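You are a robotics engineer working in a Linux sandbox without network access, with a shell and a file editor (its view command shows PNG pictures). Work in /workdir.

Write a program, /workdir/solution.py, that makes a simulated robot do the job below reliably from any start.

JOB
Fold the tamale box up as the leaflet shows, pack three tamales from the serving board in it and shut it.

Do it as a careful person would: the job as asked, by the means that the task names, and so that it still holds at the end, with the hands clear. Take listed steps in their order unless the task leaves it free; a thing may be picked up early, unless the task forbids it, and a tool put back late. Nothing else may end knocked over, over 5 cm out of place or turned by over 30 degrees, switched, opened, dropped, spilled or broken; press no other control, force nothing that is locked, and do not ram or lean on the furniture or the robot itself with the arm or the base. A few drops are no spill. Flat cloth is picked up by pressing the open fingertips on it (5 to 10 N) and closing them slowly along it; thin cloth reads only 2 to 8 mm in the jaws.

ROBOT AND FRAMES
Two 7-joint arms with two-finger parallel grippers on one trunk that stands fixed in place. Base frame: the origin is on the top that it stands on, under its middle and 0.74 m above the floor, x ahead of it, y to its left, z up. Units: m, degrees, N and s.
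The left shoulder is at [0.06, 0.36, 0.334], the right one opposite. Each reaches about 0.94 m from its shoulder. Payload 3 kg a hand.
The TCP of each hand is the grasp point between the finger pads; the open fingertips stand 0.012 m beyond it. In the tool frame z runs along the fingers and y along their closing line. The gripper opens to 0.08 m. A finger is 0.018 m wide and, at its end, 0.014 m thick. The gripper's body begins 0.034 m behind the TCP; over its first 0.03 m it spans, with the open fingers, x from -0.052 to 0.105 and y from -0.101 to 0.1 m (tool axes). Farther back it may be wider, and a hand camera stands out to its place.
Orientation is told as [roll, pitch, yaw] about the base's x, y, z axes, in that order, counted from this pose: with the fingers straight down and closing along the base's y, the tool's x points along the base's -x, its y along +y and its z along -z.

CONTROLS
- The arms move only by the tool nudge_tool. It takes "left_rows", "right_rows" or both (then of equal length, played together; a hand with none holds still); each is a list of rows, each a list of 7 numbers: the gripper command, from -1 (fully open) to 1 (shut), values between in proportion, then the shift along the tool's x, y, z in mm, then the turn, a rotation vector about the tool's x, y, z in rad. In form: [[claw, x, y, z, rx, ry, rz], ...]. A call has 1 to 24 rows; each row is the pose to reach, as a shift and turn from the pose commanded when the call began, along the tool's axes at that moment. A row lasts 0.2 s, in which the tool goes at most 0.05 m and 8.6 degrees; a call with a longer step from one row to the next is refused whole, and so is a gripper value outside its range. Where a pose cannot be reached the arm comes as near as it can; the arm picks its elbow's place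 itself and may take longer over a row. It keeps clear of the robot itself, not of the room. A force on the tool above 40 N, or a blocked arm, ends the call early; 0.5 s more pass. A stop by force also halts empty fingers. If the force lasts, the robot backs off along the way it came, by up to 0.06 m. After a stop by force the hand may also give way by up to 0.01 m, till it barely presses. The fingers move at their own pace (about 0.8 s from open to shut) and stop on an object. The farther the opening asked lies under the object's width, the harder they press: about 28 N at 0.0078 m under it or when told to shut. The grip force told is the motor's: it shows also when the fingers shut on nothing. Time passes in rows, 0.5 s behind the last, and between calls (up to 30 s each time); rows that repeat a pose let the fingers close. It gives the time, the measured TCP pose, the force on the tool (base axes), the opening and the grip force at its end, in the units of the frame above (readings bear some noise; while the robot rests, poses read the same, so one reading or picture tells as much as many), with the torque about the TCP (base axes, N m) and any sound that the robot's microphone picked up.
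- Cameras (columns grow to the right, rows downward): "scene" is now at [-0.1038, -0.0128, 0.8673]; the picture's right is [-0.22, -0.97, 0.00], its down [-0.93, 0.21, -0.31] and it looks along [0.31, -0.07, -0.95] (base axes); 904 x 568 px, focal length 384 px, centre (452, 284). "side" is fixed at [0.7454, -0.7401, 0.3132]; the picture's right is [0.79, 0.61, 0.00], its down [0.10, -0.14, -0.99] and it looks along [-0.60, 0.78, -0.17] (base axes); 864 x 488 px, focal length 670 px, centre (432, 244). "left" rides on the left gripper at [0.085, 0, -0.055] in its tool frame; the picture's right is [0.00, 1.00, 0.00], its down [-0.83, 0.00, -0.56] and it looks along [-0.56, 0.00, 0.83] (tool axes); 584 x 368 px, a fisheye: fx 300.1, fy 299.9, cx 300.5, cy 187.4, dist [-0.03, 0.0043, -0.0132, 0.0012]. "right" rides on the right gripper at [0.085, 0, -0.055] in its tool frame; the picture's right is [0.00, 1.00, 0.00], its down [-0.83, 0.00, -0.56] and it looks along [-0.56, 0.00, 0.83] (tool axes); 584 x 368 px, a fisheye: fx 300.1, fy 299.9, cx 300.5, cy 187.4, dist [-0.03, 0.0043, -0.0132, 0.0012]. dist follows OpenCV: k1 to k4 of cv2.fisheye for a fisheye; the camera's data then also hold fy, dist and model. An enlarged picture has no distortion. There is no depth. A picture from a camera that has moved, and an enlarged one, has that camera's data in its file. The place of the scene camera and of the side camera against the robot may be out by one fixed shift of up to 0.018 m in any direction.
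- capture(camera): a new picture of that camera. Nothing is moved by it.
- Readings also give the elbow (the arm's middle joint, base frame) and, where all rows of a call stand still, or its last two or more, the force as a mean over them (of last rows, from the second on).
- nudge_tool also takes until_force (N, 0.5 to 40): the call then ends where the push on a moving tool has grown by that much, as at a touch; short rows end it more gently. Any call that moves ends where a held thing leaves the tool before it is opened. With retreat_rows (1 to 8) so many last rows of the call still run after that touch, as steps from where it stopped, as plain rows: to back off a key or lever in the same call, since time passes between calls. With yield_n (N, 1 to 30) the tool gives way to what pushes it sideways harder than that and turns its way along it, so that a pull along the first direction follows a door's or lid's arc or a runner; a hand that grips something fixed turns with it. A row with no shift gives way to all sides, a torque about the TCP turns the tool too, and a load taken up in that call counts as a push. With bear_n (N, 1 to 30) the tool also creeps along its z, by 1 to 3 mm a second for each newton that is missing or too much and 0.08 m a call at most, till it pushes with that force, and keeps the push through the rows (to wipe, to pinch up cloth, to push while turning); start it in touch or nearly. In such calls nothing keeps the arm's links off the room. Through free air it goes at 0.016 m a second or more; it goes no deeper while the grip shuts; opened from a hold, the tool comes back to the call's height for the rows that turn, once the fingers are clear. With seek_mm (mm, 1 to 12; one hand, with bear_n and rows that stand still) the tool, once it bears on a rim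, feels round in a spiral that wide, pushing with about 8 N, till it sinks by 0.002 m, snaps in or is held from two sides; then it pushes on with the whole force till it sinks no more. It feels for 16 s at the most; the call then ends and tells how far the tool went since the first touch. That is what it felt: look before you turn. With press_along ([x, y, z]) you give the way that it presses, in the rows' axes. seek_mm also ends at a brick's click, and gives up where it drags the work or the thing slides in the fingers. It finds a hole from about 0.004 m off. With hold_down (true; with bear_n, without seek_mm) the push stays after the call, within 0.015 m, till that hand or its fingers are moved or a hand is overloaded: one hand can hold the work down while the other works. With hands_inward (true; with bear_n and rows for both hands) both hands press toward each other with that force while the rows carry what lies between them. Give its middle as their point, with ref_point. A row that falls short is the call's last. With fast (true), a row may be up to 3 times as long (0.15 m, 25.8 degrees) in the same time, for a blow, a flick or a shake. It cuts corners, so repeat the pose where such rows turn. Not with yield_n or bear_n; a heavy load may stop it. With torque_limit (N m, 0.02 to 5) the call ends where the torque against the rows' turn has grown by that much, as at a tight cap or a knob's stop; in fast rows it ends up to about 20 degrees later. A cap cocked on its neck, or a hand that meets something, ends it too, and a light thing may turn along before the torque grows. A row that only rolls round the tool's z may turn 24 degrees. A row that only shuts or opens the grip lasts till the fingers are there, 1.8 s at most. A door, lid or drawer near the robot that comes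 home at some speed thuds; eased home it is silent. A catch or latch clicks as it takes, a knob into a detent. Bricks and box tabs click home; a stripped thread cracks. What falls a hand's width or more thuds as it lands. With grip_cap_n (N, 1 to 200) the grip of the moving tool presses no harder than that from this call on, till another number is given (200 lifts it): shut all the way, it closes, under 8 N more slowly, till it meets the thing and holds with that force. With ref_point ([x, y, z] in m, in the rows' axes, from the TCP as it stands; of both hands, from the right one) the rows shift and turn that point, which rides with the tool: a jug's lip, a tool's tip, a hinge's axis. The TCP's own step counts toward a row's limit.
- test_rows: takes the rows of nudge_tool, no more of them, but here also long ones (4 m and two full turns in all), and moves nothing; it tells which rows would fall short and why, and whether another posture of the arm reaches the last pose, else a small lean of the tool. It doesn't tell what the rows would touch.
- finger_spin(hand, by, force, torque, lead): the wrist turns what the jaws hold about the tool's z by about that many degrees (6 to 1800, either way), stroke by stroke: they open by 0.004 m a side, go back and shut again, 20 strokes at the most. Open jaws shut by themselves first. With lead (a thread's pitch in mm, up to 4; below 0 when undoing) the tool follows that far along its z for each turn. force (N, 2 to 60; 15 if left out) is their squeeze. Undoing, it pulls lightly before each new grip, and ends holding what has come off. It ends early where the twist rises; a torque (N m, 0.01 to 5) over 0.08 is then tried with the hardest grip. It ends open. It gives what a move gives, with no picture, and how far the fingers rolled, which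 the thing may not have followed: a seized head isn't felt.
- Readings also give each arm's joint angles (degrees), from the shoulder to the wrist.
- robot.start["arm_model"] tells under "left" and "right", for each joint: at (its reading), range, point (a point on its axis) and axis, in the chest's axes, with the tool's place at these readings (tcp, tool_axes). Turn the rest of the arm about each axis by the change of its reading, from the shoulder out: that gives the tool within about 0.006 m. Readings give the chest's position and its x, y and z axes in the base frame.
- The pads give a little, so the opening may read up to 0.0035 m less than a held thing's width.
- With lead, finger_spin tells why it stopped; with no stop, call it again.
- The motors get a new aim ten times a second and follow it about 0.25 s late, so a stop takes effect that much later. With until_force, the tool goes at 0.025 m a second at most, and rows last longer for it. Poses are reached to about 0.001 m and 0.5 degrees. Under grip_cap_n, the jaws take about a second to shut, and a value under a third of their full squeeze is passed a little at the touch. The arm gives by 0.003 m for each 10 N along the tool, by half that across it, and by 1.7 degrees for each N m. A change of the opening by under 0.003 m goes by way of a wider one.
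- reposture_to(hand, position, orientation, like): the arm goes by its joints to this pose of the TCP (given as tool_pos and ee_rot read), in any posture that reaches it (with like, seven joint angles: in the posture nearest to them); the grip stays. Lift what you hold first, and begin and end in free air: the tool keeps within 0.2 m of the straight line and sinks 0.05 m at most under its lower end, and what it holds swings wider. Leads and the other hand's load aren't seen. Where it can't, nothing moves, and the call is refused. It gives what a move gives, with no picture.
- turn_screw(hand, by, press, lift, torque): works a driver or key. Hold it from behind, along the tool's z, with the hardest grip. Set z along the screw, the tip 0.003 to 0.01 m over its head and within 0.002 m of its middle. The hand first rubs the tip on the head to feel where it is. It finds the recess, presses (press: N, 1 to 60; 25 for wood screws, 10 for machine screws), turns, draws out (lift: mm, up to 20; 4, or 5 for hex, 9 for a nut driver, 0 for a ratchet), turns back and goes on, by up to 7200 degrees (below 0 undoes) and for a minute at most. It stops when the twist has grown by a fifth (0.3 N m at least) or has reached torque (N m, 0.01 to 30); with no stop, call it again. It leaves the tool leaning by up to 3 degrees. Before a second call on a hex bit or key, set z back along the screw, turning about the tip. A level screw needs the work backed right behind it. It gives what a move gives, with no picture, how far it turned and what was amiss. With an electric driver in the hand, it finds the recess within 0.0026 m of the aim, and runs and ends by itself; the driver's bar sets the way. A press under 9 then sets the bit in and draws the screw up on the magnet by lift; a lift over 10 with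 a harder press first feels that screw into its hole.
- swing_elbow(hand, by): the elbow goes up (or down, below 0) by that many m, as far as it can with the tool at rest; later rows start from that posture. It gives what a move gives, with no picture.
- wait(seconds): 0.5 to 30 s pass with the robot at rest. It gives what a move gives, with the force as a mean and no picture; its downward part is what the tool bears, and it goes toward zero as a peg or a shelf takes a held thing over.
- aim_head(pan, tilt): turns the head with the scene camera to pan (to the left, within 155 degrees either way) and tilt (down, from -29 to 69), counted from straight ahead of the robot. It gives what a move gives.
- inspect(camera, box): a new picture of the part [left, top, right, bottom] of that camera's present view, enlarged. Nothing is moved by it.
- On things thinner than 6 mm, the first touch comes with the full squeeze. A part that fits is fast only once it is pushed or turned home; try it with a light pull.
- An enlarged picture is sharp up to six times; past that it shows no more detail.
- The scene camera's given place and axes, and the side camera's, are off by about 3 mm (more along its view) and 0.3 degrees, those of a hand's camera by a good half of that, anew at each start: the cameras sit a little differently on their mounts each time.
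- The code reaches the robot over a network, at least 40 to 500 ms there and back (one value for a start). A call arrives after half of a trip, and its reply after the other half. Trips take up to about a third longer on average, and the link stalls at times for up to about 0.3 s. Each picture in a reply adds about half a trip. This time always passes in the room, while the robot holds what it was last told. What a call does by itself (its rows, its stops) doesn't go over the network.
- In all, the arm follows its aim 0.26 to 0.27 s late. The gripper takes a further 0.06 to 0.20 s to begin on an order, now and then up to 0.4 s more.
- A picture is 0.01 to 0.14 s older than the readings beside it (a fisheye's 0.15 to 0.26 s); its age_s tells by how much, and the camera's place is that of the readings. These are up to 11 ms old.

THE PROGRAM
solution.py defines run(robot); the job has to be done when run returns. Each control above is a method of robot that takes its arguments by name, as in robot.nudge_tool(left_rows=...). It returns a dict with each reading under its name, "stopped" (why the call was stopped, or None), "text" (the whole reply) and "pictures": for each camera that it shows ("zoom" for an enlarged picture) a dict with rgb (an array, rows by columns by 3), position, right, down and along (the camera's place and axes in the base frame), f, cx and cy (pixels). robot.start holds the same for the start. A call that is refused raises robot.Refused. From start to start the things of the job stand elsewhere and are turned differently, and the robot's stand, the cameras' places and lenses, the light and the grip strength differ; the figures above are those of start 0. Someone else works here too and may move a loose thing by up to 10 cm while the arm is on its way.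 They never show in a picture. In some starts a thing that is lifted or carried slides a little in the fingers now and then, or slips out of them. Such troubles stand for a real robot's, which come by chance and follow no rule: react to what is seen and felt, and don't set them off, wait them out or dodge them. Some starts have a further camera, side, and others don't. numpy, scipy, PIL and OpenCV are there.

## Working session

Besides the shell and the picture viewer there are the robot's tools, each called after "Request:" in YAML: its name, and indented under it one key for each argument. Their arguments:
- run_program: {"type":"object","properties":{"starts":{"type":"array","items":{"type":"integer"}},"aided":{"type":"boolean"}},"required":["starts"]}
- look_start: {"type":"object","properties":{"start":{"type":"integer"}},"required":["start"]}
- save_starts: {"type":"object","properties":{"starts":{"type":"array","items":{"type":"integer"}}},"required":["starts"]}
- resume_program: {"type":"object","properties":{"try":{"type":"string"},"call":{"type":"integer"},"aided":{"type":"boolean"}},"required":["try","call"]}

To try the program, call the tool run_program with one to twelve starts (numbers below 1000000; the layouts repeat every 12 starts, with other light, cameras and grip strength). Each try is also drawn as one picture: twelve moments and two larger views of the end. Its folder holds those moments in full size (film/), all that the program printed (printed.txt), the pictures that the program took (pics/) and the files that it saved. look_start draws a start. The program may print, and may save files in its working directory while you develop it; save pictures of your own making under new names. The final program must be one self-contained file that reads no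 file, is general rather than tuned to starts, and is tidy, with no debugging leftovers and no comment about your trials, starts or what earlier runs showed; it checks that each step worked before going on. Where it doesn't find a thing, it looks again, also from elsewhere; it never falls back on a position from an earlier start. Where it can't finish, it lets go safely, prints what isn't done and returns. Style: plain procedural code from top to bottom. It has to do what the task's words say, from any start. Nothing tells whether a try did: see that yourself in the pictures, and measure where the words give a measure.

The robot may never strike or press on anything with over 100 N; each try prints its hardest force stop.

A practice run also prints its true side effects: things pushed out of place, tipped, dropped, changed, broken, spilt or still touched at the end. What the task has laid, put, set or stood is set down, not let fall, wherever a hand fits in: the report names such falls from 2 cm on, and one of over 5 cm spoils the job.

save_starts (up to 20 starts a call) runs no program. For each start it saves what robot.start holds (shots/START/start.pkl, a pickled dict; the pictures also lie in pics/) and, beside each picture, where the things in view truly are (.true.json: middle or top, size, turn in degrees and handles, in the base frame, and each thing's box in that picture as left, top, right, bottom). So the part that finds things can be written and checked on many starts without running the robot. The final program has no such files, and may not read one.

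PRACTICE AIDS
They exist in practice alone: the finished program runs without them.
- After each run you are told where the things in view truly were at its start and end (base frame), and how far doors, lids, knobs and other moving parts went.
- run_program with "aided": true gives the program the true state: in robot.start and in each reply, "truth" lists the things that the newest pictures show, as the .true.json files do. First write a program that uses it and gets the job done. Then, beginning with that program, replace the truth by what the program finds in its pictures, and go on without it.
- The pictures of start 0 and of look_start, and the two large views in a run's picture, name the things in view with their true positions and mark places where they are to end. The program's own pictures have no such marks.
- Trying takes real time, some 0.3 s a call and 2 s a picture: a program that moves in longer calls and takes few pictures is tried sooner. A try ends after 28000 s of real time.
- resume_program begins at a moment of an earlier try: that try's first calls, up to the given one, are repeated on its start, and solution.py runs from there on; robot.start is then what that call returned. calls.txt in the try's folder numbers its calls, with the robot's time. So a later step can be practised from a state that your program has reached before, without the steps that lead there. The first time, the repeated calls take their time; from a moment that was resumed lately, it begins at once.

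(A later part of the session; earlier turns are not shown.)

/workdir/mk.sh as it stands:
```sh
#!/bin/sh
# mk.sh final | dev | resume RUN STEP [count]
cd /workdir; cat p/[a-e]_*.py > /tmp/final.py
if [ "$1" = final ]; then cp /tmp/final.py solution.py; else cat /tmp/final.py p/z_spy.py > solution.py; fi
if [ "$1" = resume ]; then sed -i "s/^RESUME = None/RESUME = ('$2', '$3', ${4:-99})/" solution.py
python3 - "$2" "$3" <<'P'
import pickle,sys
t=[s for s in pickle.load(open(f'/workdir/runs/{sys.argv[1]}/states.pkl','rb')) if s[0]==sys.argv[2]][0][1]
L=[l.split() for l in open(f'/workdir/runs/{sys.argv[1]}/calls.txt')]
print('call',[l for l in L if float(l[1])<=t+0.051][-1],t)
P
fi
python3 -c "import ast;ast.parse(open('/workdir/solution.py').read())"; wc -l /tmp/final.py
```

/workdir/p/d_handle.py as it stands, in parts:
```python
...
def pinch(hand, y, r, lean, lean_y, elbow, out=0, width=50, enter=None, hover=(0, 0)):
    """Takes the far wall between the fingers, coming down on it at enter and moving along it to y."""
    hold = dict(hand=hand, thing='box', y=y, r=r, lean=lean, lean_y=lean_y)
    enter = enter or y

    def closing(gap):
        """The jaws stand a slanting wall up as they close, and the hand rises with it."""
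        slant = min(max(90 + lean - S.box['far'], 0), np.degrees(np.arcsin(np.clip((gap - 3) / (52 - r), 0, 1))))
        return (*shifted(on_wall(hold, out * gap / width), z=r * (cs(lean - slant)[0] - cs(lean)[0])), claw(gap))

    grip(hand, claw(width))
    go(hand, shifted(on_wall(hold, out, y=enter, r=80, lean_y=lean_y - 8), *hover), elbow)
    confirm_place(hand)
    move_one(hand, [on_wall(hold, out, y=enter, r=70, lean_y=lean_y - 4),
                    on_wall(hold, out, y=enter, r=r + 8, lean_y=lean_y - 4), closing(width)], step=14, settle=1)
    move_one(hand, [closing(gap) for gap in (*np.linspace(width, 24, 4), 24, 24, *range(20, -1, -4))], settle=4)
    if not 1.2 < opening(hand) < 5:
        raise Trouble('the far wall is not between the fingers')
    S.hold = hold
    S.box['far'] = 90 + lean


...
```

View /workdir/runs/084_start17/film.png

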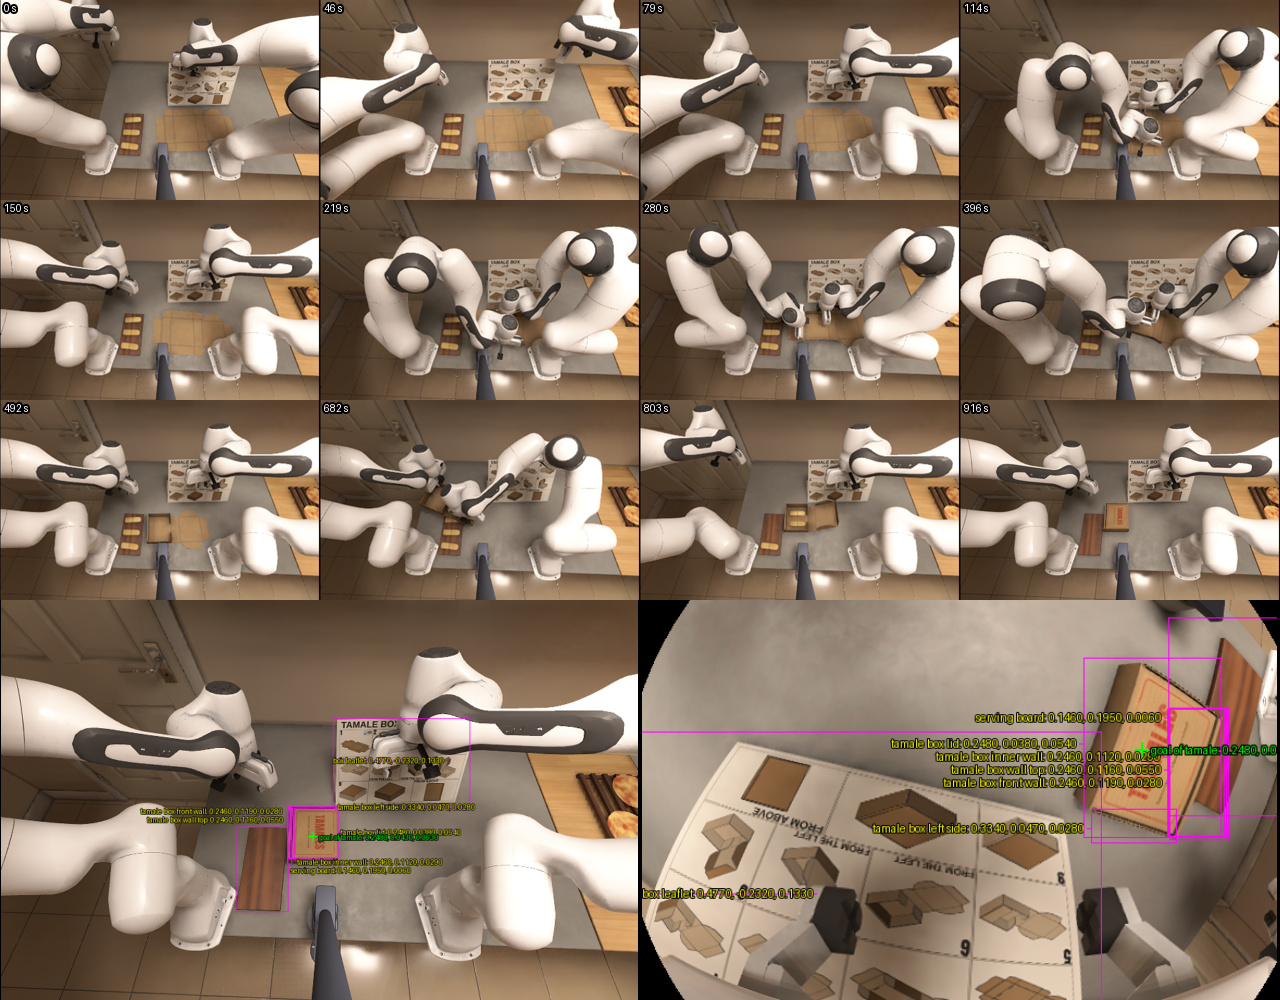

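```bash
cd /workdir; cut -c1-170 runs/084_start17/log.txt | grep -v " go [LF]  |  box" | head -330
```

```text
== crease the far wall t=149.7
pinch:908 t=151 L=168,65,269 f=0,0,-0 w=72.1 | F=42 box=168,122,2
   measure #1 SL share=0.89 err [0.2 0.4 -0.1]  cpu=0.1
pinch:911 t=158 L=101,-45,18 f=-1,0,0 w=72.1 |  box=168,122,2
   STOP in row 11 (right hand): the held thing left the tool; the commanded pose is now the measured one
pinch:913 t=168 L=87,-45,26 f=0,0,0 w=4.7 | F=82 box=165,122,1
crease_far_wall:1060 t=171 L=76,-45,24 f=-0,1,3 w=5.1 | F=108 box=163,122,1
crease_far_wall:1061 t=174 L=76,-45,24 f=0,-0,0 w=5.0 |  box=223,133,11
release:945 t=176 L=86,-45,24 f=-0,0,-0 w=59.9 | F=61 box=206,132,9
release:946 t=178 L=59,-45,79 f=1,0,0 w=59.9 |  box=206,132,9
   measure #2 S share=0.99 err [-0.1 0.3 -0.1] F=61(61) cpu=0.7
== raise the near wall t=181.9
raise_near_wall:1072 t=185 F=74,-377,190 f=0,-0,0 w=0.3 |  box=206,132,9
raise_near_wall:1074 t=190 F=-152,-16,30 f=0,-0,-0 w=0.3 |  box=206,132,9
raise_near_wall:1075 t=192 L=136,38,270 f=-0,-0,0 w=36.3 |  box=206,132,9
   measure #4 SL share=0.88 err [0.4 -0.2 -0.1]  cpu=0.1
rest_on:820 t=197 L=58,-10,12 f=0,0,-1 w=36.3 |  box=206,132,9
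rest_on:821 t=199 L=58,-10,3 f=-0,2,4 w=36.3 |  box=206,132,9
skim_table:835 t=200 F=-153,-15,13 f=-0,-0,-0 w=0.3 |  box=206,132,9
skim_table:836 t=202 F=-153,-15,5 f=-0,-0,0 w=0.3 |  box=206,132,9
skim_table:838 t=205 F=-154,-15,3 f=-0,-2,6 w=0.3 |  box=206,132,9
bear:830 t=207 L=58,-10,3 f=-0,6,28 w=36.3 |  box=206,132,9
bear:830 t=208 L=58,-10,3 f=-1,3,23 w=36.3 |  box=206,132,9
raise_panel:863 t=212 F=-148,-15,3 f=-12,-1,5 w=0.3 |  box=207,132,9
raise_panel:869 t=214 F=-147,-16,3 f=-13,-0,6 w=0.3 |  box=207,131,9
raise_panel:873 t=218 F=-118,-15,43 f=-7,0,7 w=0.3 | N=63 box=209,132,9
raise_panel:875 t=221 F=-151,-15,30 f=0,-0,0 w=0.3 | N=30 box=209,131,9
raise_panel:876 t=223 F=-151,-15,7 f=0,-1,-1 w=0.3 |  box=209,131,9
raise_panel:878 t=228 F=-82,-15,30 f=-5,0,1 w=0.3 | N=116 box=209,131,9
raise_panel:881 t=233 F=-59,-15,24 f=-12,-4,11 w=0.3 | N=149 Nfe=-33 Nbe=-33 box=209,131,9
raise_panel:888 t=237 F=-122,-14,78 f=-2,-1,1 w=0.3 | N=80 Nfe=-15 Nbe=-15 box=209,131,9
raise_near_wall:1081 t=245 L=57,-10,22 f=0,-0,0 w=36.3 |  box=207,131,9
raise_near_wall:1082 t=247 L=65,-35,95 f=0,-0,-0 w=36.3 |  box=207,131,9
   measure #5 S share=0.98 err [0.1 0.4 -0.1] N=79(80) Nfe=-14(-15) Nbe=-14(-15) cpu=1.1
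== fold the front ears in t=249.0
pinch:908 t=252 L=135,39,270 f=0,-0,-0 w=72.4 |  box=207,131,9
   measure #7 SL share=0.92 err [0.3 0.6 -0.2]  cpu=0.2
pinch:911 t=259 L=88,48,21 f=1,-1,-0 w=72.4 |  box=207,131,9
   STOP in row 10 (right hand): the held thing left the tool; the commanded pose is now the measured one
pinch:913 t=266 L=83,48,24 f=0,-0,0 w=2.3 | F=99 box=207,131,9 tilt=1
fold_front_ears:1113 t=269 L=86,47,24 f=-0,-0,0 w=2.3 | F=89 box=199,87,-3
fold_ear:977 t=271 F=152,-311,190 f=-0,-0,-0 w=40.2 |  box=199,87,-3
fold_ear:981 t=277 F=87,-109,10 f=1,2,11 w=39.5 |  box=199,87,-3
fold_ear:982 t=280 F=24,-93,23 f=-0,-1,0 w=40.2 | Ffe=76 box=199,88,-3 tilt=1
fold_ear:983 t=283 F=22,-57,30 f=0,-1,-0 w=40.2 | Ffe=130 box=200,87,-3 tilt=1
fold_ear:985 t=286 F=42,-110,82 f=0,0,-1 w=40.2 | Ffe=67 box=200,87,-3 tilt=1
fold_front_ears:1116 t=290 L=83,48,24 f=0,0,3 w=3.0 | F=94 front=-4 rim=2 box=226,148,16 tilt=1
fold_ear:977 t=291 F=-40,-170,82 f=0,-0,0 w=40.2 |  box=226,148,16 tilt=1
fold_ear:981 t=295 F=-105,-106,17 f=-0,-1,-1 w=40.2 |  box=226,148,16 tilt=1
fold_ear:982 t=299 F=-24,-91,34 f=-1,-1,1 w=40.2 | Nfe=78 box=226,148,16 tilt=1
fold_ear:983 t=302 F=-21,-54,40 f=-0,-1,-0 w=40.2 | N=78 Ffe=66 Nfe=123 box=226,148,16 tilt=1
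fold_ear:985 t=305 F=-41,-107,92 f=0,-0,0 w=40.2 | Nfe=63 front=-5 box=226,148,16 tilt=1
hold_for_front:1103 t=309 L=86,48,23 f=-0,-0,0 w=2.8 | F=89 front=-2 box=226,131,16 tilt=1
bear:830 t=311 L=86,48,22 f=-0,-0,20 w=2.8 |  box=227,131,16
bear:830 t=312 L=86,48,22 f=0,1,12 w=2.8 |  box=227,131,16
hold_for_front:1106 t=314 F=-15,-133,100 f=0,0,0 w=0.3 |  box=227,131,16
   measure #10 SLF share=0.84 err [0.4 -1.2 -0.2 -0.0 0.0] Ffe=70(65) Nfe=60(63) cpu=1.8
== crease the front t=315.6
skim_table:835 t=320 F=-15,-209,12 f=0,-0,-0 w=0.3 |  box=227,131,16
skim_table:836 t=322 F=-15,-210,3 f=0,-0,0 w=0.3 |  box=227,131,16
skim_table:838 t=324 F=-15,-210,0 f=-0,-1,2 w=0.3 |  box=227,131,16
crease_front:1127 t=329 F=-16,-197,0 f=-2,-7,1 w=0.3 |  box=226,132,16
crease_front:1138 t=333 F=-16,-183,44 f=-2,-4,-1 w=0.3 | front=8 rim=20 inner=14 box=226,132,16
crease_front:1139 t=336 F=-15,-145,55 f=0,-2,2 w=0.3 | rim=75 box=226,132,16
crease_front:1140 t=339 F=-15,-210,60 f=0,-0,0 w=0.3 | rim=36 box=226,132,16
   measure #13 SLF share=0.85 err [0.2 -0.6 -0.2 -0.0 0.0] rim=36(36) cpu=1.0
== raise the front t=338.9
raise_front:1146 t=344 F=-15,-151,14 f=-0,-0,-0 w=65.8 |  box=227,132,16
raise_front:1147 t=348 F=-15,-127,39 f=-1,-2,0 w=2.7 | front=8 rim=73 inner=9 box=226,132,16
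raise_front:1150 t=353 F=-15,-76,90 f=0,-3,-3 w=2.7 | N=70 Ffe=89 Nfe=87 front=84 rim=13 inner=-7 box=225,132,15 up=3 tilt=2
raise_front:1151 t=358 F=-15,-174,50 f=-1,0,0 w=0.0 | Ffe=85 Nfe=64 front=39 rim=36 box=226,131,16
   measure #16 SLF share=0.47 err [-0.6 0.2 -0.3 -0.0 -0.0] front=40(39) cpu=1.5
== roll the front over t=357.8
roll_front:1164 t=365 F=-15,-115,52 f=-1,-5,9 w=0.0 | Ffe=87 Nfe=74 front=55 rim=56 box=226,132,16
roll_front:1164 t=367 F=-29,-94,59 f=2,-2,1 w=11.8 | Ffe=89 Nfe=89 front=82 rim=41 box=223,133,14
roll_front:1164 t=370 F=-44,-82,62 f=3,-3,2 w=27.9 | N=72 Nfe=103 front=90 rim=47 box=221,134,14
roll_front:1164 t=372 F=-44,-66,59 f=-0,-4,3 w=32.1 | N=80 Nfe=108 rim=65 inner=7 box=221,136,13
roll_front:1164 t=374 F=-44,-58,50 f=0,-2,4 w=42.3 | N=89 Nfe=92 rim=86 inner=9 box=222,135,14
roll_front:1164 t=376 F=-44,-56,39 f=1,-0,5 w=42.4 | Nfe=90 Nbe=-12 rim=97 inner=16 box=224,134,14
roll_front:1164 t=378 F=-45,-58,29 f=1,1,3 w=38.8 | inner=32 box=228,131,17
roll_front:1164 t=380 F=-45,-61,21 f=-0,0,3 w=29.5 | inner=51 box=227,131,16
roll_front:1164 t=382 F=-45,-66,22 f=1,1,0 w=22.2 | inner=63 box=227,131,16
roll_front:1170 t=384 F=-45,-71,24 f=-2,1,0 w=10.1 | rim=70 inner=108 box=227,131,16
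roll_front:1172 t=386 F=-46,-72,24 f=-2,-0,-0 w=9.0 | rim=72 box=227,131,16
roll_front:1175 t=387 F=-45,-72,24 f=-2,0,-0 w=9.1 |  box=227,131,16
   HEARD click, click
roll_front:1178 t=391 F=-44,-70,12 f=-4,-5,24 w=9.3 | rim=84 inner=97 box=227,132,16
roll_front:1179 t=393 F=-45,-66,21 f=1,-1,1 w=28.3 |  box=227,132,16
roll_front:1185 t=396 F=-46,-66,92 f=-0,-1,-0 w=28.3 |  box=227,132,16
roll_front:1187 t=406 L=86,48,21 f=0,-0,0 w=2.5 |  box=190,-21,5
release:945 t=408 L=96,48,20 f=0,0,-0 w=59.7 |  box=190,-20,5
release:946 t=410 L=97,48,86 f=0,-0,0 w=59.7 |  box=190,-20,5
   measure #17 S share=0.95 err [-0.4 0.8 -0.1] front=90(90) cpu=0.8
== fold the back ears in t=412.9
pinch:908 t=415 F=127,-222,190 f=-0,0,-0 w=50.2 |  box=190,-20,5
   measure #19 SF share=0.97 err [0.4 0.8 0.1]  cpu=0.2
pinch:911 t=421 F=86,-45,25 f=0,1,-0 w=50.2 |  box=190,-20,5
pinch:913 t=427 F=86,-45,25 f=0,0,0 w=2.8 |  box=189,-20,5
fold_back_ears:1196 t=429 F=86,-45,25 f=-0,-0,-0 w=2.8 | back=-2 box=190,-21,5 up=43 tilt=1
fold_back_ears:1198 t=434 F=87,-45,25 f=2,-1,-0 w=2.8 |  box=285,-145,32 up=43 tilt=2
fold_ear:977 t=435 L=226,252,225 f=0,0,0 w=39.6 |  box=285,-145,32 up=43 tilt=2
   measure #22 SLF share=0.61 err [-0.6 1.0 0.1 -3.5 -0.5]  cpu=0.2
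   measure #22 SLF share=0.61 err [-0.6 1.0 0.1 -3.5 -0.5]  cpu=0.2
   measure #22 SLF share=0.61 err [-0.6 1.0 0.1 -3.5 -0.5]  cpu=0.2
   measure #22 SLF share=0.61 err [-0.6 1.0 0.1 -3.5 -0.5]  cpu=0.2
fold_ear:981 t=443 L=88,108,9 f=-1,-1,0 w=39.6 |  box=285,-145,32 up=42 tilt=2
fold_ear:982 t=446 L=24,92,25 f=0,1,-1 w=39.6 | Fbe=74 box=285,-145,32 up=42 tilt=2
fold_ear:983 t=450 L=47,36,30 f=0,1,0 w=39.6 | Fbe=171 box=285,-145,32 up=42 tilt=2
fold_ear:985 t=453 L=27,97,88 f=-0,-0,-1 w=39.6 | Fbe=90 box=285,-145,32 up=42 tilt=2
fold_back_ears:1202 t=456 F=86,-45,25 f=0,-0,-1 w=2.8 |  box=296,-119,28 up=43 tilt=2
fold_ear:977 t=457 L=-5,80,88 f=0,0,0 w=39.6 |  box=295,-119,28 up=43 tilt=2
   measure #25 SLF share=0.43 err [-0.7 1.7 0.1 -0.2 0.6]  cpu=0.2
   measure #25 SLF share=0.43 err [-0.7 1.7 0.1 -0.2 0.6]  cpu=0.2
   measure #25 SLF share=0.43 err [-0.7 1.7 0.1 -0.2 0.6]  cpu=0.2
   measure #25 SLF share=0.37 err [2.2 -3.1 -0.2 0.5 -4.5]  cpu=0.3
fold_ear:981 t=463 L=-106,108,20 f=-0,-0,-0 w=39.6 |  box=296,-119,28 up=43 tilt=2
fold_ear:982 t=467 L=-23,92,35 f=-1,1,0 w=39.6 | Nbe=74 box=295,-120,28 up=43 tilt=1
fold_ear:983 t=471 L=-47,36,41 f=2,0,-1 w=39.4 | Nbe=172 box=295,-120,28 up=43 tilt=1
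fold_ear:985 t=474 L=-27,97,99 f=-1,0,-1 w=39.8 | Nbe=91 box=296,-119,28 up=43 tilt=2
set_down:939 t=482 F=87,-47,25 f=3,-8,-0 w=2.8 |  box=176,-26,-3 up=51 tilt=2
set_down:940 t=485 F=87,-45,26 f=1,-0,0 w=2.8 | back=5 box=176,-22,-4
release:945 t=487 F=97,-45,25 f=0,0,-0 w=60.5 |  box=177,-23,-4
release:946 t=489 F=97,-45,86 f=1,-0,-1 w=60.5 |  box=177,-23,-4
   measure #26 S share=1.00 err [-0.5 0.7 -0.2] Fbe=92(90) Nbe=91(91) cpu=1.3
== fold the near wing t=491.4
ready_for_wing:1212 t=495 L=145,222,270 f=0,0,-0 w=0.2 F=171,-198,190 f=-0,-0,0 w=0.0 |  box=177,-23,-4
   measure #28 SL share=0.99 err [-0.0 0.5 -0.1]  cpu=0.1
rest_on:820 t=503 L=60,209,15 f=0,-0,-1 w=0.2 |  box=177,-23,-4
rest_on:821 t=505 L=60,209,6 f=-2,2,7 w=0.2 |  box=177,-23,-4
   REFUSED reposture_to it found no way there; nothing moved
   SHORT left  row 10 (row 10: the arm would meet the other arm; short by 0.006 m and 0.0 degrees)
fold_near_wing:1220 t=508 F=-142,202,81 f=-0,-0,0 w=0.0 |  box=177,-23,-4
   REFUSED reposture_to it found no way there; nothing moved
   SHORT left  row 1 (row 1: the arm would meet the other arm; short by 0.005 m and 1.0 degrees)
fold_near_wing:1220 t=509 F=-141,202,81 f=-1,1,1 w=0.0 |  box=177,-23,-4
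skim_table:835 t=511 F=-145,205,12 f=1,-1,-0 w=0.0 |  box=177,-23,-4
skim_table:836 t=513 F=-145,205,3 f=0,-0,-0 w=0.0 |  box=177,-23,-4
skim_table:838 t=515 F=-144,206,1 f=1,-3,5 w=0.0 |  box=177,-23,-4
bear:830 t=517 L=60,208,6 f=-4,4,26 w=0.2 |  box=177,-23,-4
bear:830 t=519 L=60,208,6 f=-4,4,22 w=0.2 |  box=177,-23,-4
raise_panel:863 t=523 F=-140,206,1 f=-4,0,-1 w=0.0 |  box=177,-23,-4
raise_panel:869 t=524 F=-139,206,1 f=-6,0,0 w=0.0 |  box=178,-23,-4
raise_panel:873 t=529 F=-115,205,37 f=-3,-3,-1 w=0.0 | Fw=2 Nw=61 box=179,-24,-4
raise_panel:875 t=531 F=-143,205,24 f=0,-0,-0 w=0.0 | Nw=28 box=179,-24,-4
raise_panel:876 t=533 F=-143,206,6 f=-0,-0,0 w=0.0 |  box=179,-24,-4
raise_panel:878 t=538 F=-83,206,31 f=-4,-1,-2 w=0.0 | Nw=107 box=179,-24,-4
raise_panel:881 t=543 F=-44,207,15 f=-4,-1,3 w=0.0 | Nw=166 box=179,-24,-4
raise_panel:884 t=545 F=-43,207,13 f=-3,-2,5 w=0.0 | Nw=172 box=179,-24,-4
raise_panel:888 t=549 F=-118,206,72 f=-0,0,-1 w=0.0 | Nw=95 box=179,-24,-4
fold_near_wing:1222 t=552 L=60,209,71 f=-0,-0,-1 w=0.2 |  box=178,-24,-3
   measure #29 S share=1.00 err [-0.1 0.8 -0.1] Nw=96(95) cpu=0.8
== fold the far wing t=560.8
ready_for_wing:1212 t=563 L=144,222,270 f=0,0,-0 w=0.2 F=169,-197,190 f=-0,0,0 w=0.0 |  box=178,-24,-3
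   measure #31 SF share=0.99 err [0.4 0.7 -0.1]  cpu=0.2
rest_on:820 t=572 F=-50,200,15 f=0,-0,-0 w=0.0 |  box=178,-24,-3
rest_on:821 t=573 F=-50,200,7 f=0,-1,1 w=0.0 |  box=178,-24,-3
skim_table:835 t=578 L=140,202,14 f=0,0,-1 w=0.2 |  box=178,-24,-3
skim_table:836 t=579 L=140,202,5 f=0,-0,-0 w=0.2 |  box=178,-24,-3
skim_table:838 t=582 L=140,202,2 f=-1,1,3 w=0.2 |  box=178,-24,-3
bear:830 t=584 F=-51,200,5 f=1,-3,18 w=0.0 |  box=178,-24,-3
bear:830 t=585 F=-51,200,5 f=1,-4,22 w=0.0 |  box=178,-24,-3
raise_panel:863 t=589 L=134,203,3 f=9,0,-0 w=0.2 |  box=178,-23,-3
raise_panel:869 t=591 L=133,202,3 f=12,2,-0 w=0.2 |  box=176,-23,-3
raise_panel:869 t=592 L=132,202,3 f=12,0,-0 w=0.2 |  box=175,-23,-3
raise_panel:869 t=594 L=132,202,3 f=13,2,-0 w=0.2 |  box=174,-23,-4
raise_panel:873 t=599 L=109,202,39 f=7,5,7 w=0.2 | Fw=65 box=174,-23,-3
raise_panel:875 t=601 L=139,201,26 f=1,0,-1 w=0.2 | Fw=30 box=174,-23,-3
raise_panel:876 t=602 L=138,202,7 f=-0,0,0 w=0.2 |  box=174,-23,-3
raise_panel:878 t=608 L=77,202,29 f=4,1,-1 w=0.2 | Fw=112 box=174,-23,-3
raise_panel:881 t=612 L=52,201,12 f=5,1,4 w=0.2 | Fw=168 box=174,-23,-3
raise_panel:884 t=614 L=52,202,10 f=1,3,15 w=0.2 | Fw=172 box=174,-23,-3
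raise_panel:888 t=618 L=113,202,71 f=-1,1,-0 w=0.2 | Fw=96 box=174,-23,-3
fold_far_wing:1234 t=621 F=-47,199,67 f=-1,-1,0 w=0.0 |  box=177,-24,-4
   measure #32 S share=1.00 err [-0.2 0.8 -0.2] Fw=97(96) cpu=0.6
== fold the flap t=629.0
pinch:908 t=631 F=172,-195,190 f=-0,0,-0 w=50.0 |  box=177,-24,-4
   measure #34 SF share=0.96 err [-0.1 0.9 -0.1]  cpu=0.1
pinch:911 t=638 F=86,-45,25 f=0,-0,-1 w=50.0 |  box=177,-24,-4
pinch:913 t=643 F=86,-45,26 f=-0,-0,0 w=2.7 |  box=175,-24,-4
present_lid:1263 t=646 F=86,-46,25 f=0,-0,-0 w=2.7 |  box=176,-24,-4 up=42 tilt=1
present_lid:1263 t=650 F=86,-45,25 f=0,0,-0 w=2.7 |  box=291,-141,20 up=48 tilt=1
present_lid:1263 t=655 F=86,-44,25 f=-0,-0,-1 w=2.7 |  box=340,-300,20 up=72 tilt=1
present_lid:1263 t=659 F=87,-44,25 f=0,-0,-1 w=2.7 | back=-2 box=340,-309,19 up=107 tilt=42
present_lid:1264 t=661 L=166,457,-197 f=-0,0,-0 w=60.4 |  box=340,-310,19 up=107 tilt=42
   measure #37 SLF share=0.51 err [-3.4 -0.9 -0.3 -0.3 -1.6]  cpu=0.3
   measure #37 SLF share=0.51 err [-3.4 -0.9 -0.3 -0.3 -1.6]  cpu=0.3
   measure #37 SLF share=0.51 err [-3.4 -0.8 -0.3 -0.3 -1.6]  cpu=0.3
   measure #37 SLF share=0.18 err [1.3 -10.3 2.4 -11.3 -14.4]  cpu=0.3
fold_flap:1272 t=668 L=-44,285,-6 f=0,1,1 w=60.4 |  box=340,-310,19 up=107 tilt=42
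fold_flap:1273 t=671 L=-44,285,-6 f=0,-0,-0 w=4.3 |  box=340,-310,19 up=107 tilt=42
fold_flap:1274 t=675 L=-46,276,18 f=-1,2,2 w=5.3 F=87,-46,25 f=1,-2,-2 w=2.7 | lid=5 flap=48 box=341,-296,20 up=96 tilt=19
   STOP in row 4 (right hand): the held thing left the tool; the commanded pose is now the measured one
   STOP in row 4 (right hand): the held thing left the tool; the commanded pose is now the measured one
fold_flap:1275 t=682 L=-46,255,18 f=-0,2,0 w=4.1 F=87,-45,26 f=0,-2,-1 w=2.7 | lid=3 flap=115 box=341,-286,20 up=82 tilt=6
fold_flap:1276 t=686 L=-46,275,18 f=-2,0,-0 w=3.9 | flap=61 box=341,-285,20 up=83 tilt=5
fold_flap:1277 t=688 L=-45,297,58 f=-0,0,-1 w=60.1 |  box=341,-285,20 up=83 tilt=6
fold_flap:1278 t=696 L=-55,299,10 f=-0,0,0 w=76.1 F=86,-45,25 f=0,-0,-1 w=2.7 |  box=340,-310,19 up=106 tilt=41
   measure #40 SLF share=0.64 err [-3.8 -4.3 -0.4 -0.0 -1.8] flap=62(60) cpu=1.2
   measure #40 SLF share=0.34 err [0.8 7.0 -3.4 -5.5 -5.7] flap=3(60) cpu=1.2
   measure #40 SLF share=0.64 err [-3.8 -4.3 -0.4 -0.0 -1.8] flap=62(60) cpu=1.4
   measure #40 SLF share=0.20 err [2.0 -9.3 1.6 -12.9 -16.1] flap=64(60) cpu=1.5
== raise the back wall t=695.8
raise_back:1285 t=704 L=-55,245,12 f=0,-0,-0 w=76.1 |  box=340,-310,19 up=106 tilt=41
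raise_back:1286 t=709 L=-60,36,193 f=-0,1,-0 w=76.1 F=86,-45,25 f=-0,-1,-1 w=2.6 | lid=10 box=350,-271,20 up=67 tilt=1
raise_back:1288 t=713 L=-59,191,128 f=-1,-0,-1 w=76.1 | flap=60 box=350,-270,20 up=67 tilt=1
raise_back:1289 t=716 L=67,305,189 f=1,-1,1 w=76.1 | back=34 box=350,-270,20 up=67 tilt=2
set_down:939 t=726 F=87,-45,28 f=-0,0,-0 w=2.3 |  box=245,-43,-2 up=54 tilt=1
set_down:940 t=728 F=86,-45,27 f=0,0,0 w=2.3 |  box=244,-43,-2 tilt=1
release:945 t=730 F=97,-45,27 f=-0,0,-0 w=60.6 |  box=245,-43,-2
release:946 t=732 F=97,-45,88 f=-0,-0,0 w=60.6 |  box=245,-43,-2
   measure #41 S share=0.97 err [-0.2 0.6 -0.0] back=33(33) cpu=0.7
== pack three tamales t=734.8
   tamales #42 64,-194,6 144,-194,-3 226,-194,-6 | true 146,-195,0,22 64,-195,5,22 228,-195,-5,22
move_tamale:1322 t=740 L=81,235,270 f=0,-0,-0 w=58.2 |  box=245,-43,-2
   tamales #43 228,-196,-6 | true 146,-195,0,22 64,-195,5,22 228,-195,-5,22
move_tamale:1328 t=748 L=-12,-153,45 f=-0,-0,0 w=58.2 |  box=245,-43,-2
move_tamale:1329 t=749 L=-12,-154,18 f=0,0,-1 w=58.2 |  box=245,-43,-2
move_tamale:1330 t=751 L=-12,-153,18 f=-0,-0,0 w=33.5 |  box=245,-43,-2
move_tamale:1334 t=753 L=-12,-154,82 f=-0,1,-1 w=33.5 |  box=245,-43,-2
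move_tamale:1336 t=756 L=37,3,82 f=0,-1,-1 w=33.5 |  box=245,-43,-2
   measure #45 SL share=0.90 err [0.3 0.4 0.1 -0.0 0.0]  cpu=0.2
move_tamale:1339 t=759 L=37,3,34 f=-0,-0,-0 w=33.5 |  box=245,-43,-2
lay_tamale:1014 t=761 L=38,3,10 f=0,1,2 w=33.5 | back=32 box=246,-43,-2
lay_tamale:1014 t=762 L=37,3,10 f=-0,-0,0 w=33.5 |  box=246,-43,-2
lay_tamale:1018 t=764 L=37,3,10 f=-0,0,2 w=40.3 |  box=246,-43,-2
move_tamale:1341 t=766 L=36,3,130 f=0,-1,-0 w=40.3 |  box=246,-43,-2
   measure #46 S share=0.89 err [-0.1 0.8 0.1]  cpu=0.2
   tamales #47 64,-194,6 144,-194,-3 276,-38,-3 | true 282,-40,-2,13 64,-195,5,22 146,-195,0,22
move_tamale:1322 t=773 L=82,235,270 f=-0,-0,0 w=57.4 |  box=246,-43,-2
   tamales #48 146,-196,-3 | true 282,-40,-2,13 64,-195,5,22 146,-195,0,22
move_tamale:1328 t=781 L=-96,-156,44 f=0,1,0 w=57.4 |  box=246,-43,-2
move_tamale:1329 t=783 L=-96,-156,19 f=-1,0,0 w=57.4 |  box=246,-43,-2
move_tamale:1330 t=785 L=-96,-156,18 f=-0,0,0 w=33.3 |  box=246,-43,-2
move_tamale:1334 t=787 L=-95,-155,82 f=-0,-1,-1 w=33.3 |  box=246,-43,-2
move_tamale:1336 t=790 L=-36,3,81 f=0,-1,-0 w=33.3 |  box=246,-43,-2
   measure #50 SL share=0.77 err [-0.0 0.7 0.2 -0.0 -0.0]  cpu=0.2
move_tamale:1339 t=792 L=-37,4,34 f=1,-0,-0 w=33.3 |  box=246,-43,-2
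lay_tamale:1014 t=795 L=-37,3,10 f=0,0,-0 w=33.3 |  box=246,-43,-2
lay_tamale:1018 t=797 L=-37,3,10 f=-0,-0,0 w=40.5 |  box=246,-43,-2
move_tamale:1341 t=799 L=-37,3,129 f=0,0,0 w=40.5 |  box=246,-43,-2
   measure #51 S share=0.89 err [-0.2 0.8 0.1]  cpu=0.1
   tamales #52 64,-194,6 204,-36,-3 276,-38,-3 | true 282,-40,-2,13 209,-38,-1,13 64,-195,5,22
spread_tamales:1312 t=808 L=-0,4,130 f=0,1,-0 w=0.0 |  box=246,-43,-2
   measure #54 SL share=0.90 err [-0.0 0.8 0.2]  cpu=0.2
spread_tamales:1314 t=811 L=0,2,39 f=-0,0,1 w=0.0 |  box=246,-43,-2
spread_tamales:1315 t=813 L=0,3,10 f=1,0,0 w=0.0 |  box=246,-43,-2
spread_tamales:1316 t=816 L=0,3,10 f=-0,-0,0 w=41.0 |  box=246,-43,-2
spread_tamales:1317 t=818 L=-1,4,129 f=-0,0,-0 w=35.8 |  box=246,-43,-2
move_tamale:1322 t=819 L=-0,3,129 f=-0,0,0 w=58.0 |  box=246,-43,-2
   tamales #55 64,-196,6 | true 299,-40,-1,13 192,-38,-1,13 64,-195,5,22
move_tamale:1328 t=825 L=-177,-159,45 f=-0,0,-1 w=58.0 |  box=246,-43,-2
move_tamale:1329 t=827 L=-177,-159,18 f=-1,0,-0 w=58.0 |  box=246,-43,-2
move_tamale:1330 t=829 L=-177,-159,18 f=-0,0,0 w=33.7 |  box=246,-43,-2
move_tamale:1334 t=831 L=-177,-159,82 f=-1,0,-0 w=33.7 |  box=246,-43,-2
move_tamale:1336 t=834 L=-0,4,82 f=-0,-1,0 w=33.7 |  box=246,-43,-2
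   measure #57 SL share=0.86 err [0.2 0.6 0.2 -0.0 -0.0]  cpu=0.2
move_tamale:1339 t=837 L=0,3,33 f=-0,0,-0 w=33.7 |  box=246,-43,-2
lay_tamale:1014 t=839 L=-0,3,10 f=-1,1,3 w=33.7 |  box=246,-43,-2
lay_tamale:1018 t=841 L=-0,3,10 f=0,-0,0 w=40.5 |  box=246,-43,-2
move_tamale:1341 t=843 L=0,3,130 f=-1,0,1 w=40.5 |  box=246,-43,-2
   measure #58 S share=0.87 err [-0.0 0.7 0.2]  cpu=0.1
   tamales #59 186,-36,-3 242,-38,-3 296,-40,-3 | true 301,-40,-2,13 189,-38,-2,13 245,-39,-2,13
   measure #60 S share=0.87 err [-0.0 0.7 0.2]  cpu=0.2
== shut the box t=847.6
shut:1398 t=851 L=82,235,270 f=-0,0,-0 w=0.0 F=234,-351,280 f=0,0,-0 w=78.6 |  box=246,-43,-2
   measure #62 SF share=0.90 err [0.1 0.6 0.1]  cpu=0.2
shut:1401 t=858 F=90,-84,13 f=0,-0,1 w=78.6 |  box=246,-43,-2
shut:1405 t=863 L=15,252,90 f=-1,0,1 w=0.0 |  box=246,-42,-2
shut:1406 t=870 L=15,63,176 f=0,2,-0 w=0.0 | back=90 lid=9 box=246,-43,-1
shut:1408 t=875 L=15,8,121 f=-1,1,1 w=0.0 | lid=48 box=247,-42,-2
shut:1414 t=879 L=15,45,104 f=0,0,1 w=77.8 |  box=248,-42,-2
shut:1415 t=882 F=90,-125,87 f=-0,1,0 w=78.6 |  box=248,-42,-2
shut:1416 t=886 L=15,47,66 f=-0,1,1 w=68.9 | lid=61 box=247,-44,-3
   measure #64 SF share=0.85 err [0.1 -0.4 -0.3]  cpu=0.2
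shut:1421 t=888 F=90,-90,98 f=-0,1,-0 w=78.6 |  box=247,-44,-3
shut:1423 t=891 F=90,-78,86 f=1,-1,1 w=78.5 | flap=80 box=247,-44,-3
shut:1423 t=892 F=90,-70,84 f=0,-2,1 w=78.6 | lid=63 flap=94 box=247,-44,-3
shut:1423 t=894 F=90,-62,82 f=0,-3,0 w=78.6 | back=89 flap=108 box=247,-44,-2
shut:1425 t=896 L=15,46,64 f=-0,2,1 w=68.9 F=90,-66,72 f=0,-3,0 w=78.6 | lid=68 flap=105 box=247,-44,-2
shut:1425 t=898 L=15,45,61 f=0,2,1 w=67.8 F=90,-68,61 f=0,-2,1 w=78.6 | lid=75 flap=102 box=248,-44,-2
shut:1425 t=900 L=15,44,59 f=0,2,1 w=67.8 F=90,-70,51 f=0,-2,0 w=78.6 | lid=78 flap=100 box=248,-44,-2
shut:1426 t=903 F=90,-113,113 f=-0,-0,0 w=78.6 | flap=95 box=248,-45,-2
shut:1427 t=905 L=15,43,51 f=1,1,2 w=65.0 | lid=91 flap=89 box=248,-45,-2
shut:1428 t=906 L=15,49,54 f=-0,1,-1 w=76.0 |  box=248,-45,-2
shut:1429 t=909 L=14,49,124 f=-1,-1,0 w=76.0 |  box=248,-45,-2
   measure #65 S share=0.99 err [-0.2 0.5 0.1] back=88(88) lid=95(93) cpu=1.2
PRINT The box is folded, packed with three tamales and shut.
END F=89 N=89 Ffe=90 Nfe=90 Fbe=90 Nbe=90 front=90 rim=84 inner=96 back=88 lid=93 Fw=95 Nw=94 flap=87 box=248,-45,-2
```

```bash
cd /workdir; sed -i 's/if not 1.2 < opening(hand) < 5:/if not 1.2 < opening(hand) < 6.5:/' p/d_handle.py; ./mk.sh dev; cp /tmp/final.py /workdir/final_084.py
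```

```text
1484 /tmp/final.py
```

Request:
run_program:
  starts: [36,37,38,39,40,41,42,43,44,45,46,47]
  aided: true

```text
start 36: the program ran to its end; ended at 851 s after 415 calls; force stops 2, the hardest at 44 N; side effects: none; picture: runs/085_start36/film.png
truly, at the start (base frame, m): tamale box middle [0.153, 0.098, 0.002], turned -8.0 degrees; tamale middle [0.072, -0.195, 0.022], turned 5.0 degrees; tamale box inside top [0.153, 0.1, 0.003], turned -8.0 degrees; tamale middle [0.154, -0.195, 0.022], turned 0.0 degrees; tamale middle [0.236, -0.195, 0.022], turned -5.0 degrees
truly, at the end (base frame, m): tamale box middle [0.251, -0.046, 0.002], turned 0.0 degrees; tamale middle [0.303, -0.043, 0.013], turned 0.0 degrees; tamale box inside top [0.251, -0.044, 0.003], turned 0.0 degrees; tamale middle [0.194, -0.044, 0.013], turned 0.0 degrees; tamale middle [0.248, -0.043, 0.013], turned -1.0 degrees; tamale box wall top middle [0.251, -0.117, 0.055], turned to 82.6 degrees (shut 90.0, open 0.0); tamale box right front ear middle [0.308, -0.116, 0.028], turned to 89.6 degrees (shut 90.0, open 0.0); tamale box front wall middle [0.251, -0.12, 0.028], turned to 89.5 degrees (shut 90.0, open 0.0); tamale box inner wall middle [0.251, -0.113, 0.029], turned to 96.6 degrees (shut 90.0, open 0.0); tamale box lid flap middle [0.251, -0.109, 0.031], turned to 86.9 degrees (shut 90.0, open 0.0); tamale box left front ear middle [0.194, -0.117, 0.028], turned to 89.6 degrees (shut 90.0, open 0.0); tamale box right lid wing middle [0.331, -0.041, 0.033], turned to 93.6 degrees (shut 90.0, open 0.0); tamale box right side middle [0.337, -0.045, 0.028], turned to 89.4 degrees (shut 90.0, open 0.0); tamale box lid middle [0.251, -0.039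, 0.054], turned to 92.9 degrees (shut 90.0, open 0.0); serving board middle [0.153, -0.195, 0.006], turned 90.0 degrees; tamale box left lid wing middle [0.17, -0.042, 0.033], turned to 93.1 degrees (shut 90.0, open 0.0)
truly, parts that move: tamale box right lid wing turns from 90 (shut) to 0 (open) degrees: 0 at the start, 0 to 172 on the way, 93.6 at the end; tamale box right back ear turns from 90 (shut) to 0 (open) degrees: 0 at the start, 0 to 171.7 on the way, 90 at the end; tamale box lid flap turns from 90 (shut) to 0 (open) degrees: 0 at the start, 0 to 110.3 on the way, 86.9 at the end; tamale box right front ear turns from 90 (shut) to 0 (open) degrees: -0 at the start, -0 to 130.2 on the way, 89.6 at the end; tamale box inner wall turns from 90 (shut) to 0 (open) degrees: -0 at the start, -7.2 to 108.3 on the way, 96.6 at the end; tamale box wall top turns from 90 (shut) to 0 (open) degrees: -0 at the start, -0 to 97.4 on the way, 82.6 at the end; tamale box front wall turns from 90 (shut) to 0 (open) degrees: -0 at the start, -3.8 to 91.2 on the way, 89.5 at the end; tamale box right side turns from 90 (shut) to 0 (open) degrees: -0 at the start, -0 to 115.5 on the way, 89.4 at the end
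[707] Trying to pack three tamales: the tamale is not between the fingers.
[851] The box is folded, packed with three tamales and shut.

start 37: the program ran to its end; ended at 1009 s after 461 calls; force stops 0; side effects: none; picture: runs/085_start37/film.png
truly, at the start (base frame, m): tamale box middle [0.12, -0.138, 0.002], turned -177.0 degrees; tamale middle [0.228, 0.195, 0.022], turned -175.0 degrees; tamale box inside top [0.12, -0.14, 0.003], turned -177.0 degrees; tamale middle [0.064, 0.195, 0.022], turned 175.0 degrees; tamale middle [0.146, 0.195, 0.022], turned -180.0 degrees; box leaflet middle [0.461, -0.203, 0.133], turned -90.0 degrees; door lever middle [0.772, 0.612, 0.281], turned to -0.0 degrees (shut 0.0, open 40.0)
truly, at the end (base frame, m): tamale box middle [0.248, 0.046, 0.002], turned -180.0 degrees; tamale middle [0.301, 0.046, 0.013], turned -179.0 degrees; tamale box inside top [0.248, 0.044, 0.003], turned -180.0 degrees; tamale middle [0.195, 0.043, 0.013], turned -179.0 degrees; tamale middle [0.248, 0.043, 0.013], turned -178.0 degrees; tamale box wall top middle [0.248, 0.117, 0.055], turned to 85.2 degrees (shut 90.0, open 0.0); tamale box left front ear middle [0.306, 0.117, 0.028], turned to 89.6 degrees (shut 90.0, open 0.0); tamale box front wall middle [0.248, 0.12, 0.028], turned to 89.5 degrees (shut 90.0, open 0.0); tamale box inner wall middle [0.248, 0.113, 0.029], turned to 94.0 degrees (shut 90.0, open 0.0); tamale box lid flap middle [0.248, 0.108, 0.031], turned to 87.0 degrees (shut 90.0, open 0.0); box leaflet middle [0.465, -0.203, 0.133], turned -90.0 degrees; tamale box left lid wing middle [0.329, 0.042, 0.034], turned to 94.8 degrees (shut 90.0, open 0.0); tamale box left side middle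 [0.335, 0.046, 0.028], turned to 89.4 degrees (shut 90.0, open 0.0); tamale box lid middle [0.248, 0.039, 0.054], turned to 92.8 degrees (shut 90.0, open 0.0); serving board middle [0.146, 0.195, 0.006], turned -90.0 degrees; tamale box left back ear middle [0.306, -0.025, 0.028], turned to 89.6 degrees (shut 90.0, open 0.0)
truly, parts that move: door lever turns from 0 (shut) to 40 (open) degrees: -0 at the start, -0 to -0 on the way, -0 at the end; tamale box left lid wing turns from 90 (shut) to 0 (open) degrees: 0 at the start, 0 to 172 on the way, 94.8 at the end; tamale box left back ear turns from 90 (shut) to 0 (open) degrees: 0 at the start, 0 to 172 on the way, 89.6 at the end; tamale box left front ear turns from 90 (shut) to 0 (open) degrees: -0 at the start, -0 to 130 on the way, 89.6 at the end; tamale box inner wall turns from 90 (shut) to 0 (open) degrees: -0 at the start, -6.9 to 109.7 on the way, 94 at the end; tamale box wall top turns from 90 (shut) to 0 (open) degrees: -0 at the start, -0 to 98.1 on the way, 85.2 at the end; tamale box front wall turns from 90 (shut) to 0 (open) degrees: -0 at the start, -4.1 to 90.5 on the way, 89.5 at the end; tamale box left side turns from 90 (shut) to 0 (open) degrees: -0 at the start, -0 to 115.2 on the way, 89.4 at the end
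[530] Trying to fold the near wing: a pose is out of reach.
[563] Trying to fold the near wing: a pose is out of reach.
[1009] The box is folded, packed with three tamales and shut.

start 38: the program ran to its end; ended at 940 s after 412 calls; force stops 1, the hardest at 40 N; side effects: none; picture: runs/085_start38/film.png
truly, at the start (base frame, m): tamale box middle [0.137, -0.144, 0.002], turned 171.0 degrees; tamale middle [0.178, 0.195, 0.022], turned -175.0 degrees; tamale box inside top [0.137, -0.145, 0.003], turned 171.0 degrees; tamale middle [0.014, 0.195, 0.022], turned 175.0 degrees; tamale middle [0.096, 0.195, 0.022], turned 180.0 degrees; box leaflet middle [0.411, -0.19, 0.133], turned -90.0 degrees; tamale box left front ear middle [0.265, -0.063, 0.002], turned to -0.0 degrees (shut 90.0, open 0.0)
truly, at the end (base frame, m): tamale box middle [0.247, 0.041, 0.002], turned -178.0 degrees; tamale middle [0.301, 0.039, 0.013], turned -179.0 degrees; tamale box inside top [0.247, 0.039, 0.003], turned -178.0 degrees; tamale middle [0.194, 0.037, 0.013], turned -179.0 degrees; tamale middle [0.015, 0.195, 0.022], turned 175.0 degrees; tamale box lid flap middle [0.255, -0.193, 0.126], turned to 61.1 degrees (shut 90.0, open 0.0); tamale box left lid wing middle [0.333, -0.125, 0.086], turned to 95.2 degrees (shut 90.0, open 0.0); tamale box wall top middle [0.244, 0.112, 0.055], turned to 82.7 degrees (shut 90.0, open 0.0); tamale box left front ear middle [0.302, 0.114, 0.029], turned to 89.6 degrees (shut 90.0, open 0.0); box leaflet middle [0.454, -0.19, 0.133], turned -90.0 degrees; tamale box front wall middle [0.244, 0.115, 0.028], turned to 89.5 degrees (shut 90.0, open 0.0); tamale box inner wall middle [0.244, 0.108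, 0.029], turned to 96.5 degrees (shut 90.0, open 0.0); tamale box lid middle [0.253, -0.136, 0.067], turned to -0.2 degrees (shut 90.0, open 0.0); tamale box left side middle [0.334, 0.044, 0.028], turned to 88.9 degrees (shut 90.0, open 0.0); tamale box right front ear middle [0.186, 0.11, 0.029], turned to 89.6 degrees (shut 90.0, open 0.0); tamale box right lid wing middle [0.172, -0.131, 0.086], turned to 94.3 degrees (shut 90.0, open 0.0)
truly, parts that move: tamale box left front ear turns from 90 (shut) to 0 (open) degrees: -0 at the start, -0 to 127.5 on the way, 89.6 at the end; tamale box left lid wing turns from 90 (shut) to 0 (open) degrees: 0 at the start, 0 to 172 on the way, 95.2 at the end; tamale box left back ear turns from 90 (shut) to 0 (open) degrees: 0 at the start, -0.1 to 172 on the way, 90.5 at the end; tamale box inner wall turns from 90 (shut) to 0 (open) degrees: -0 at the start, -6.5 to 108.8 on the way, 96.5 at the end; tamale box wall top turns from 90 (shut) to 0 (open) degrees: -0 at the start, -0 to 97.8 on the way, 82.7 at the end; tamale box front wall turns from 90 (shut) to 0 (open) degrees: -0 at the start, -5.3 to 90.6 on the way, 89.5 at the end; tamale box left side turns from 90 (shut) to 0 (open) degrees: -0 at the start, -0 to 105.1 on the way, 88.9 at the end; tamale box right front ear turns from 90 (shut) to 0 (open) degrees: -0 at the start, -35.4 to 121.2 on the way, 89.6 at the end
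[777] Trying to pack three tamales: the tamale is not between the fingers.
[880] Trying to pack three tamales: a pose is out of reach.
[907] Trying to pack three tamales: a pose is out of reach.
[935] Trying to pack three tamales: a pose is out of reach.
[939] Stopped: four attempts failed. Not done: pack three tamales, shut the box.

start 39: the program ran to its end; ended at 874 s after 416 calls; force stops 3, the hardest at 40 N; side effects: none; picture: runs/085_start39/film.png
truly, at the start (base frame, m): tamale box middle [0.214, -0.113, 0.002], turned 176.0 degrees; tamale middle [0.146, 0.195, 0.022], turned -180.0 degrees; tamale box inside top [0.214, -0.115, 0.003], turned 176.0 degrees; tamale middle [0.064, 0.195, 0.022], turned 175.0 degrees; tamale middle [0.228, 0.195, 0.022], turned -175.0 degrees; box leaflet middle [0.483, -0.201, 0.133], turned -86.0 degrees; tamale box left side middle [0.327, -0.121, 0.002], turned to -0.0 degrees (shut 90.0, open 0.0); tamale box left front ear middle [0.334, -0.021, 0.002], turned to -0.0 degrees (shut 90.0, open 0.0); tamale box left back ear middle [0.321, -0.22, 0.002], turned to 0.0 degrees (shut 90.0, open 0.0)
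truly, at the end (base frame, m): tamale box middle [0.251, 0.047, 0.002], turned -179.0 degrees; tamale middle [0.303, 0.047, 0.013], turned -178.0 degrees; tamale box inside top [0.251, 0.046, 0.003], turned -179.0 degrees; tamale middle [0.196, 0.045, 0.013], turned -179.0 degrees; tamale middle [0.25, 0.044, 0.013], turned -179.0 degrees; tamale box wall top middle [0.25, 0.118, 0.055], turned to 80.7 degrees (shut 90.0, open 0.0); tamale box left front ear middle [0.308, 0.119, 0.028], turned to 89.6 degrees (shut 90.0, open 0.0); tamale box front wall middle [0.25, 0.122, 0.028], turned to 89.5 degrees (shut 90.0, open 0.0); tamale box inner wall middle [0.251, 0.114, 0.029], turned to 98.4 degrees (shut 90.0, open 0.0); tamale box lid flap middle [0.251, 0.11, 0.031], turned to 87.0 degrees (shut 90.0, open 0.0); box leaflet middle [0.483, -0.201, 0.133], turned -86.0 degrees; tamale box left lid wing middle [0.332, 0.044, 0.034], turned to 94.1 degrees (shut 90.0, open 0.0); tamale box left side middle [0.338, 0.048, 0.028], turned to 89.3 degrees (shut 90.0, open 0.0); tamale box right front ear middle [0.193, 0.117, 0.028], turned to 89.6 degrees (shut 90.0, open 0.0); tamale box lid middle [0.251, 0.04, 0.054], turned to 92.8 degrees (shut 90.0, open 0.0); serving board middle [0.146, 0.195, 0.006], turned -90.0 degrees
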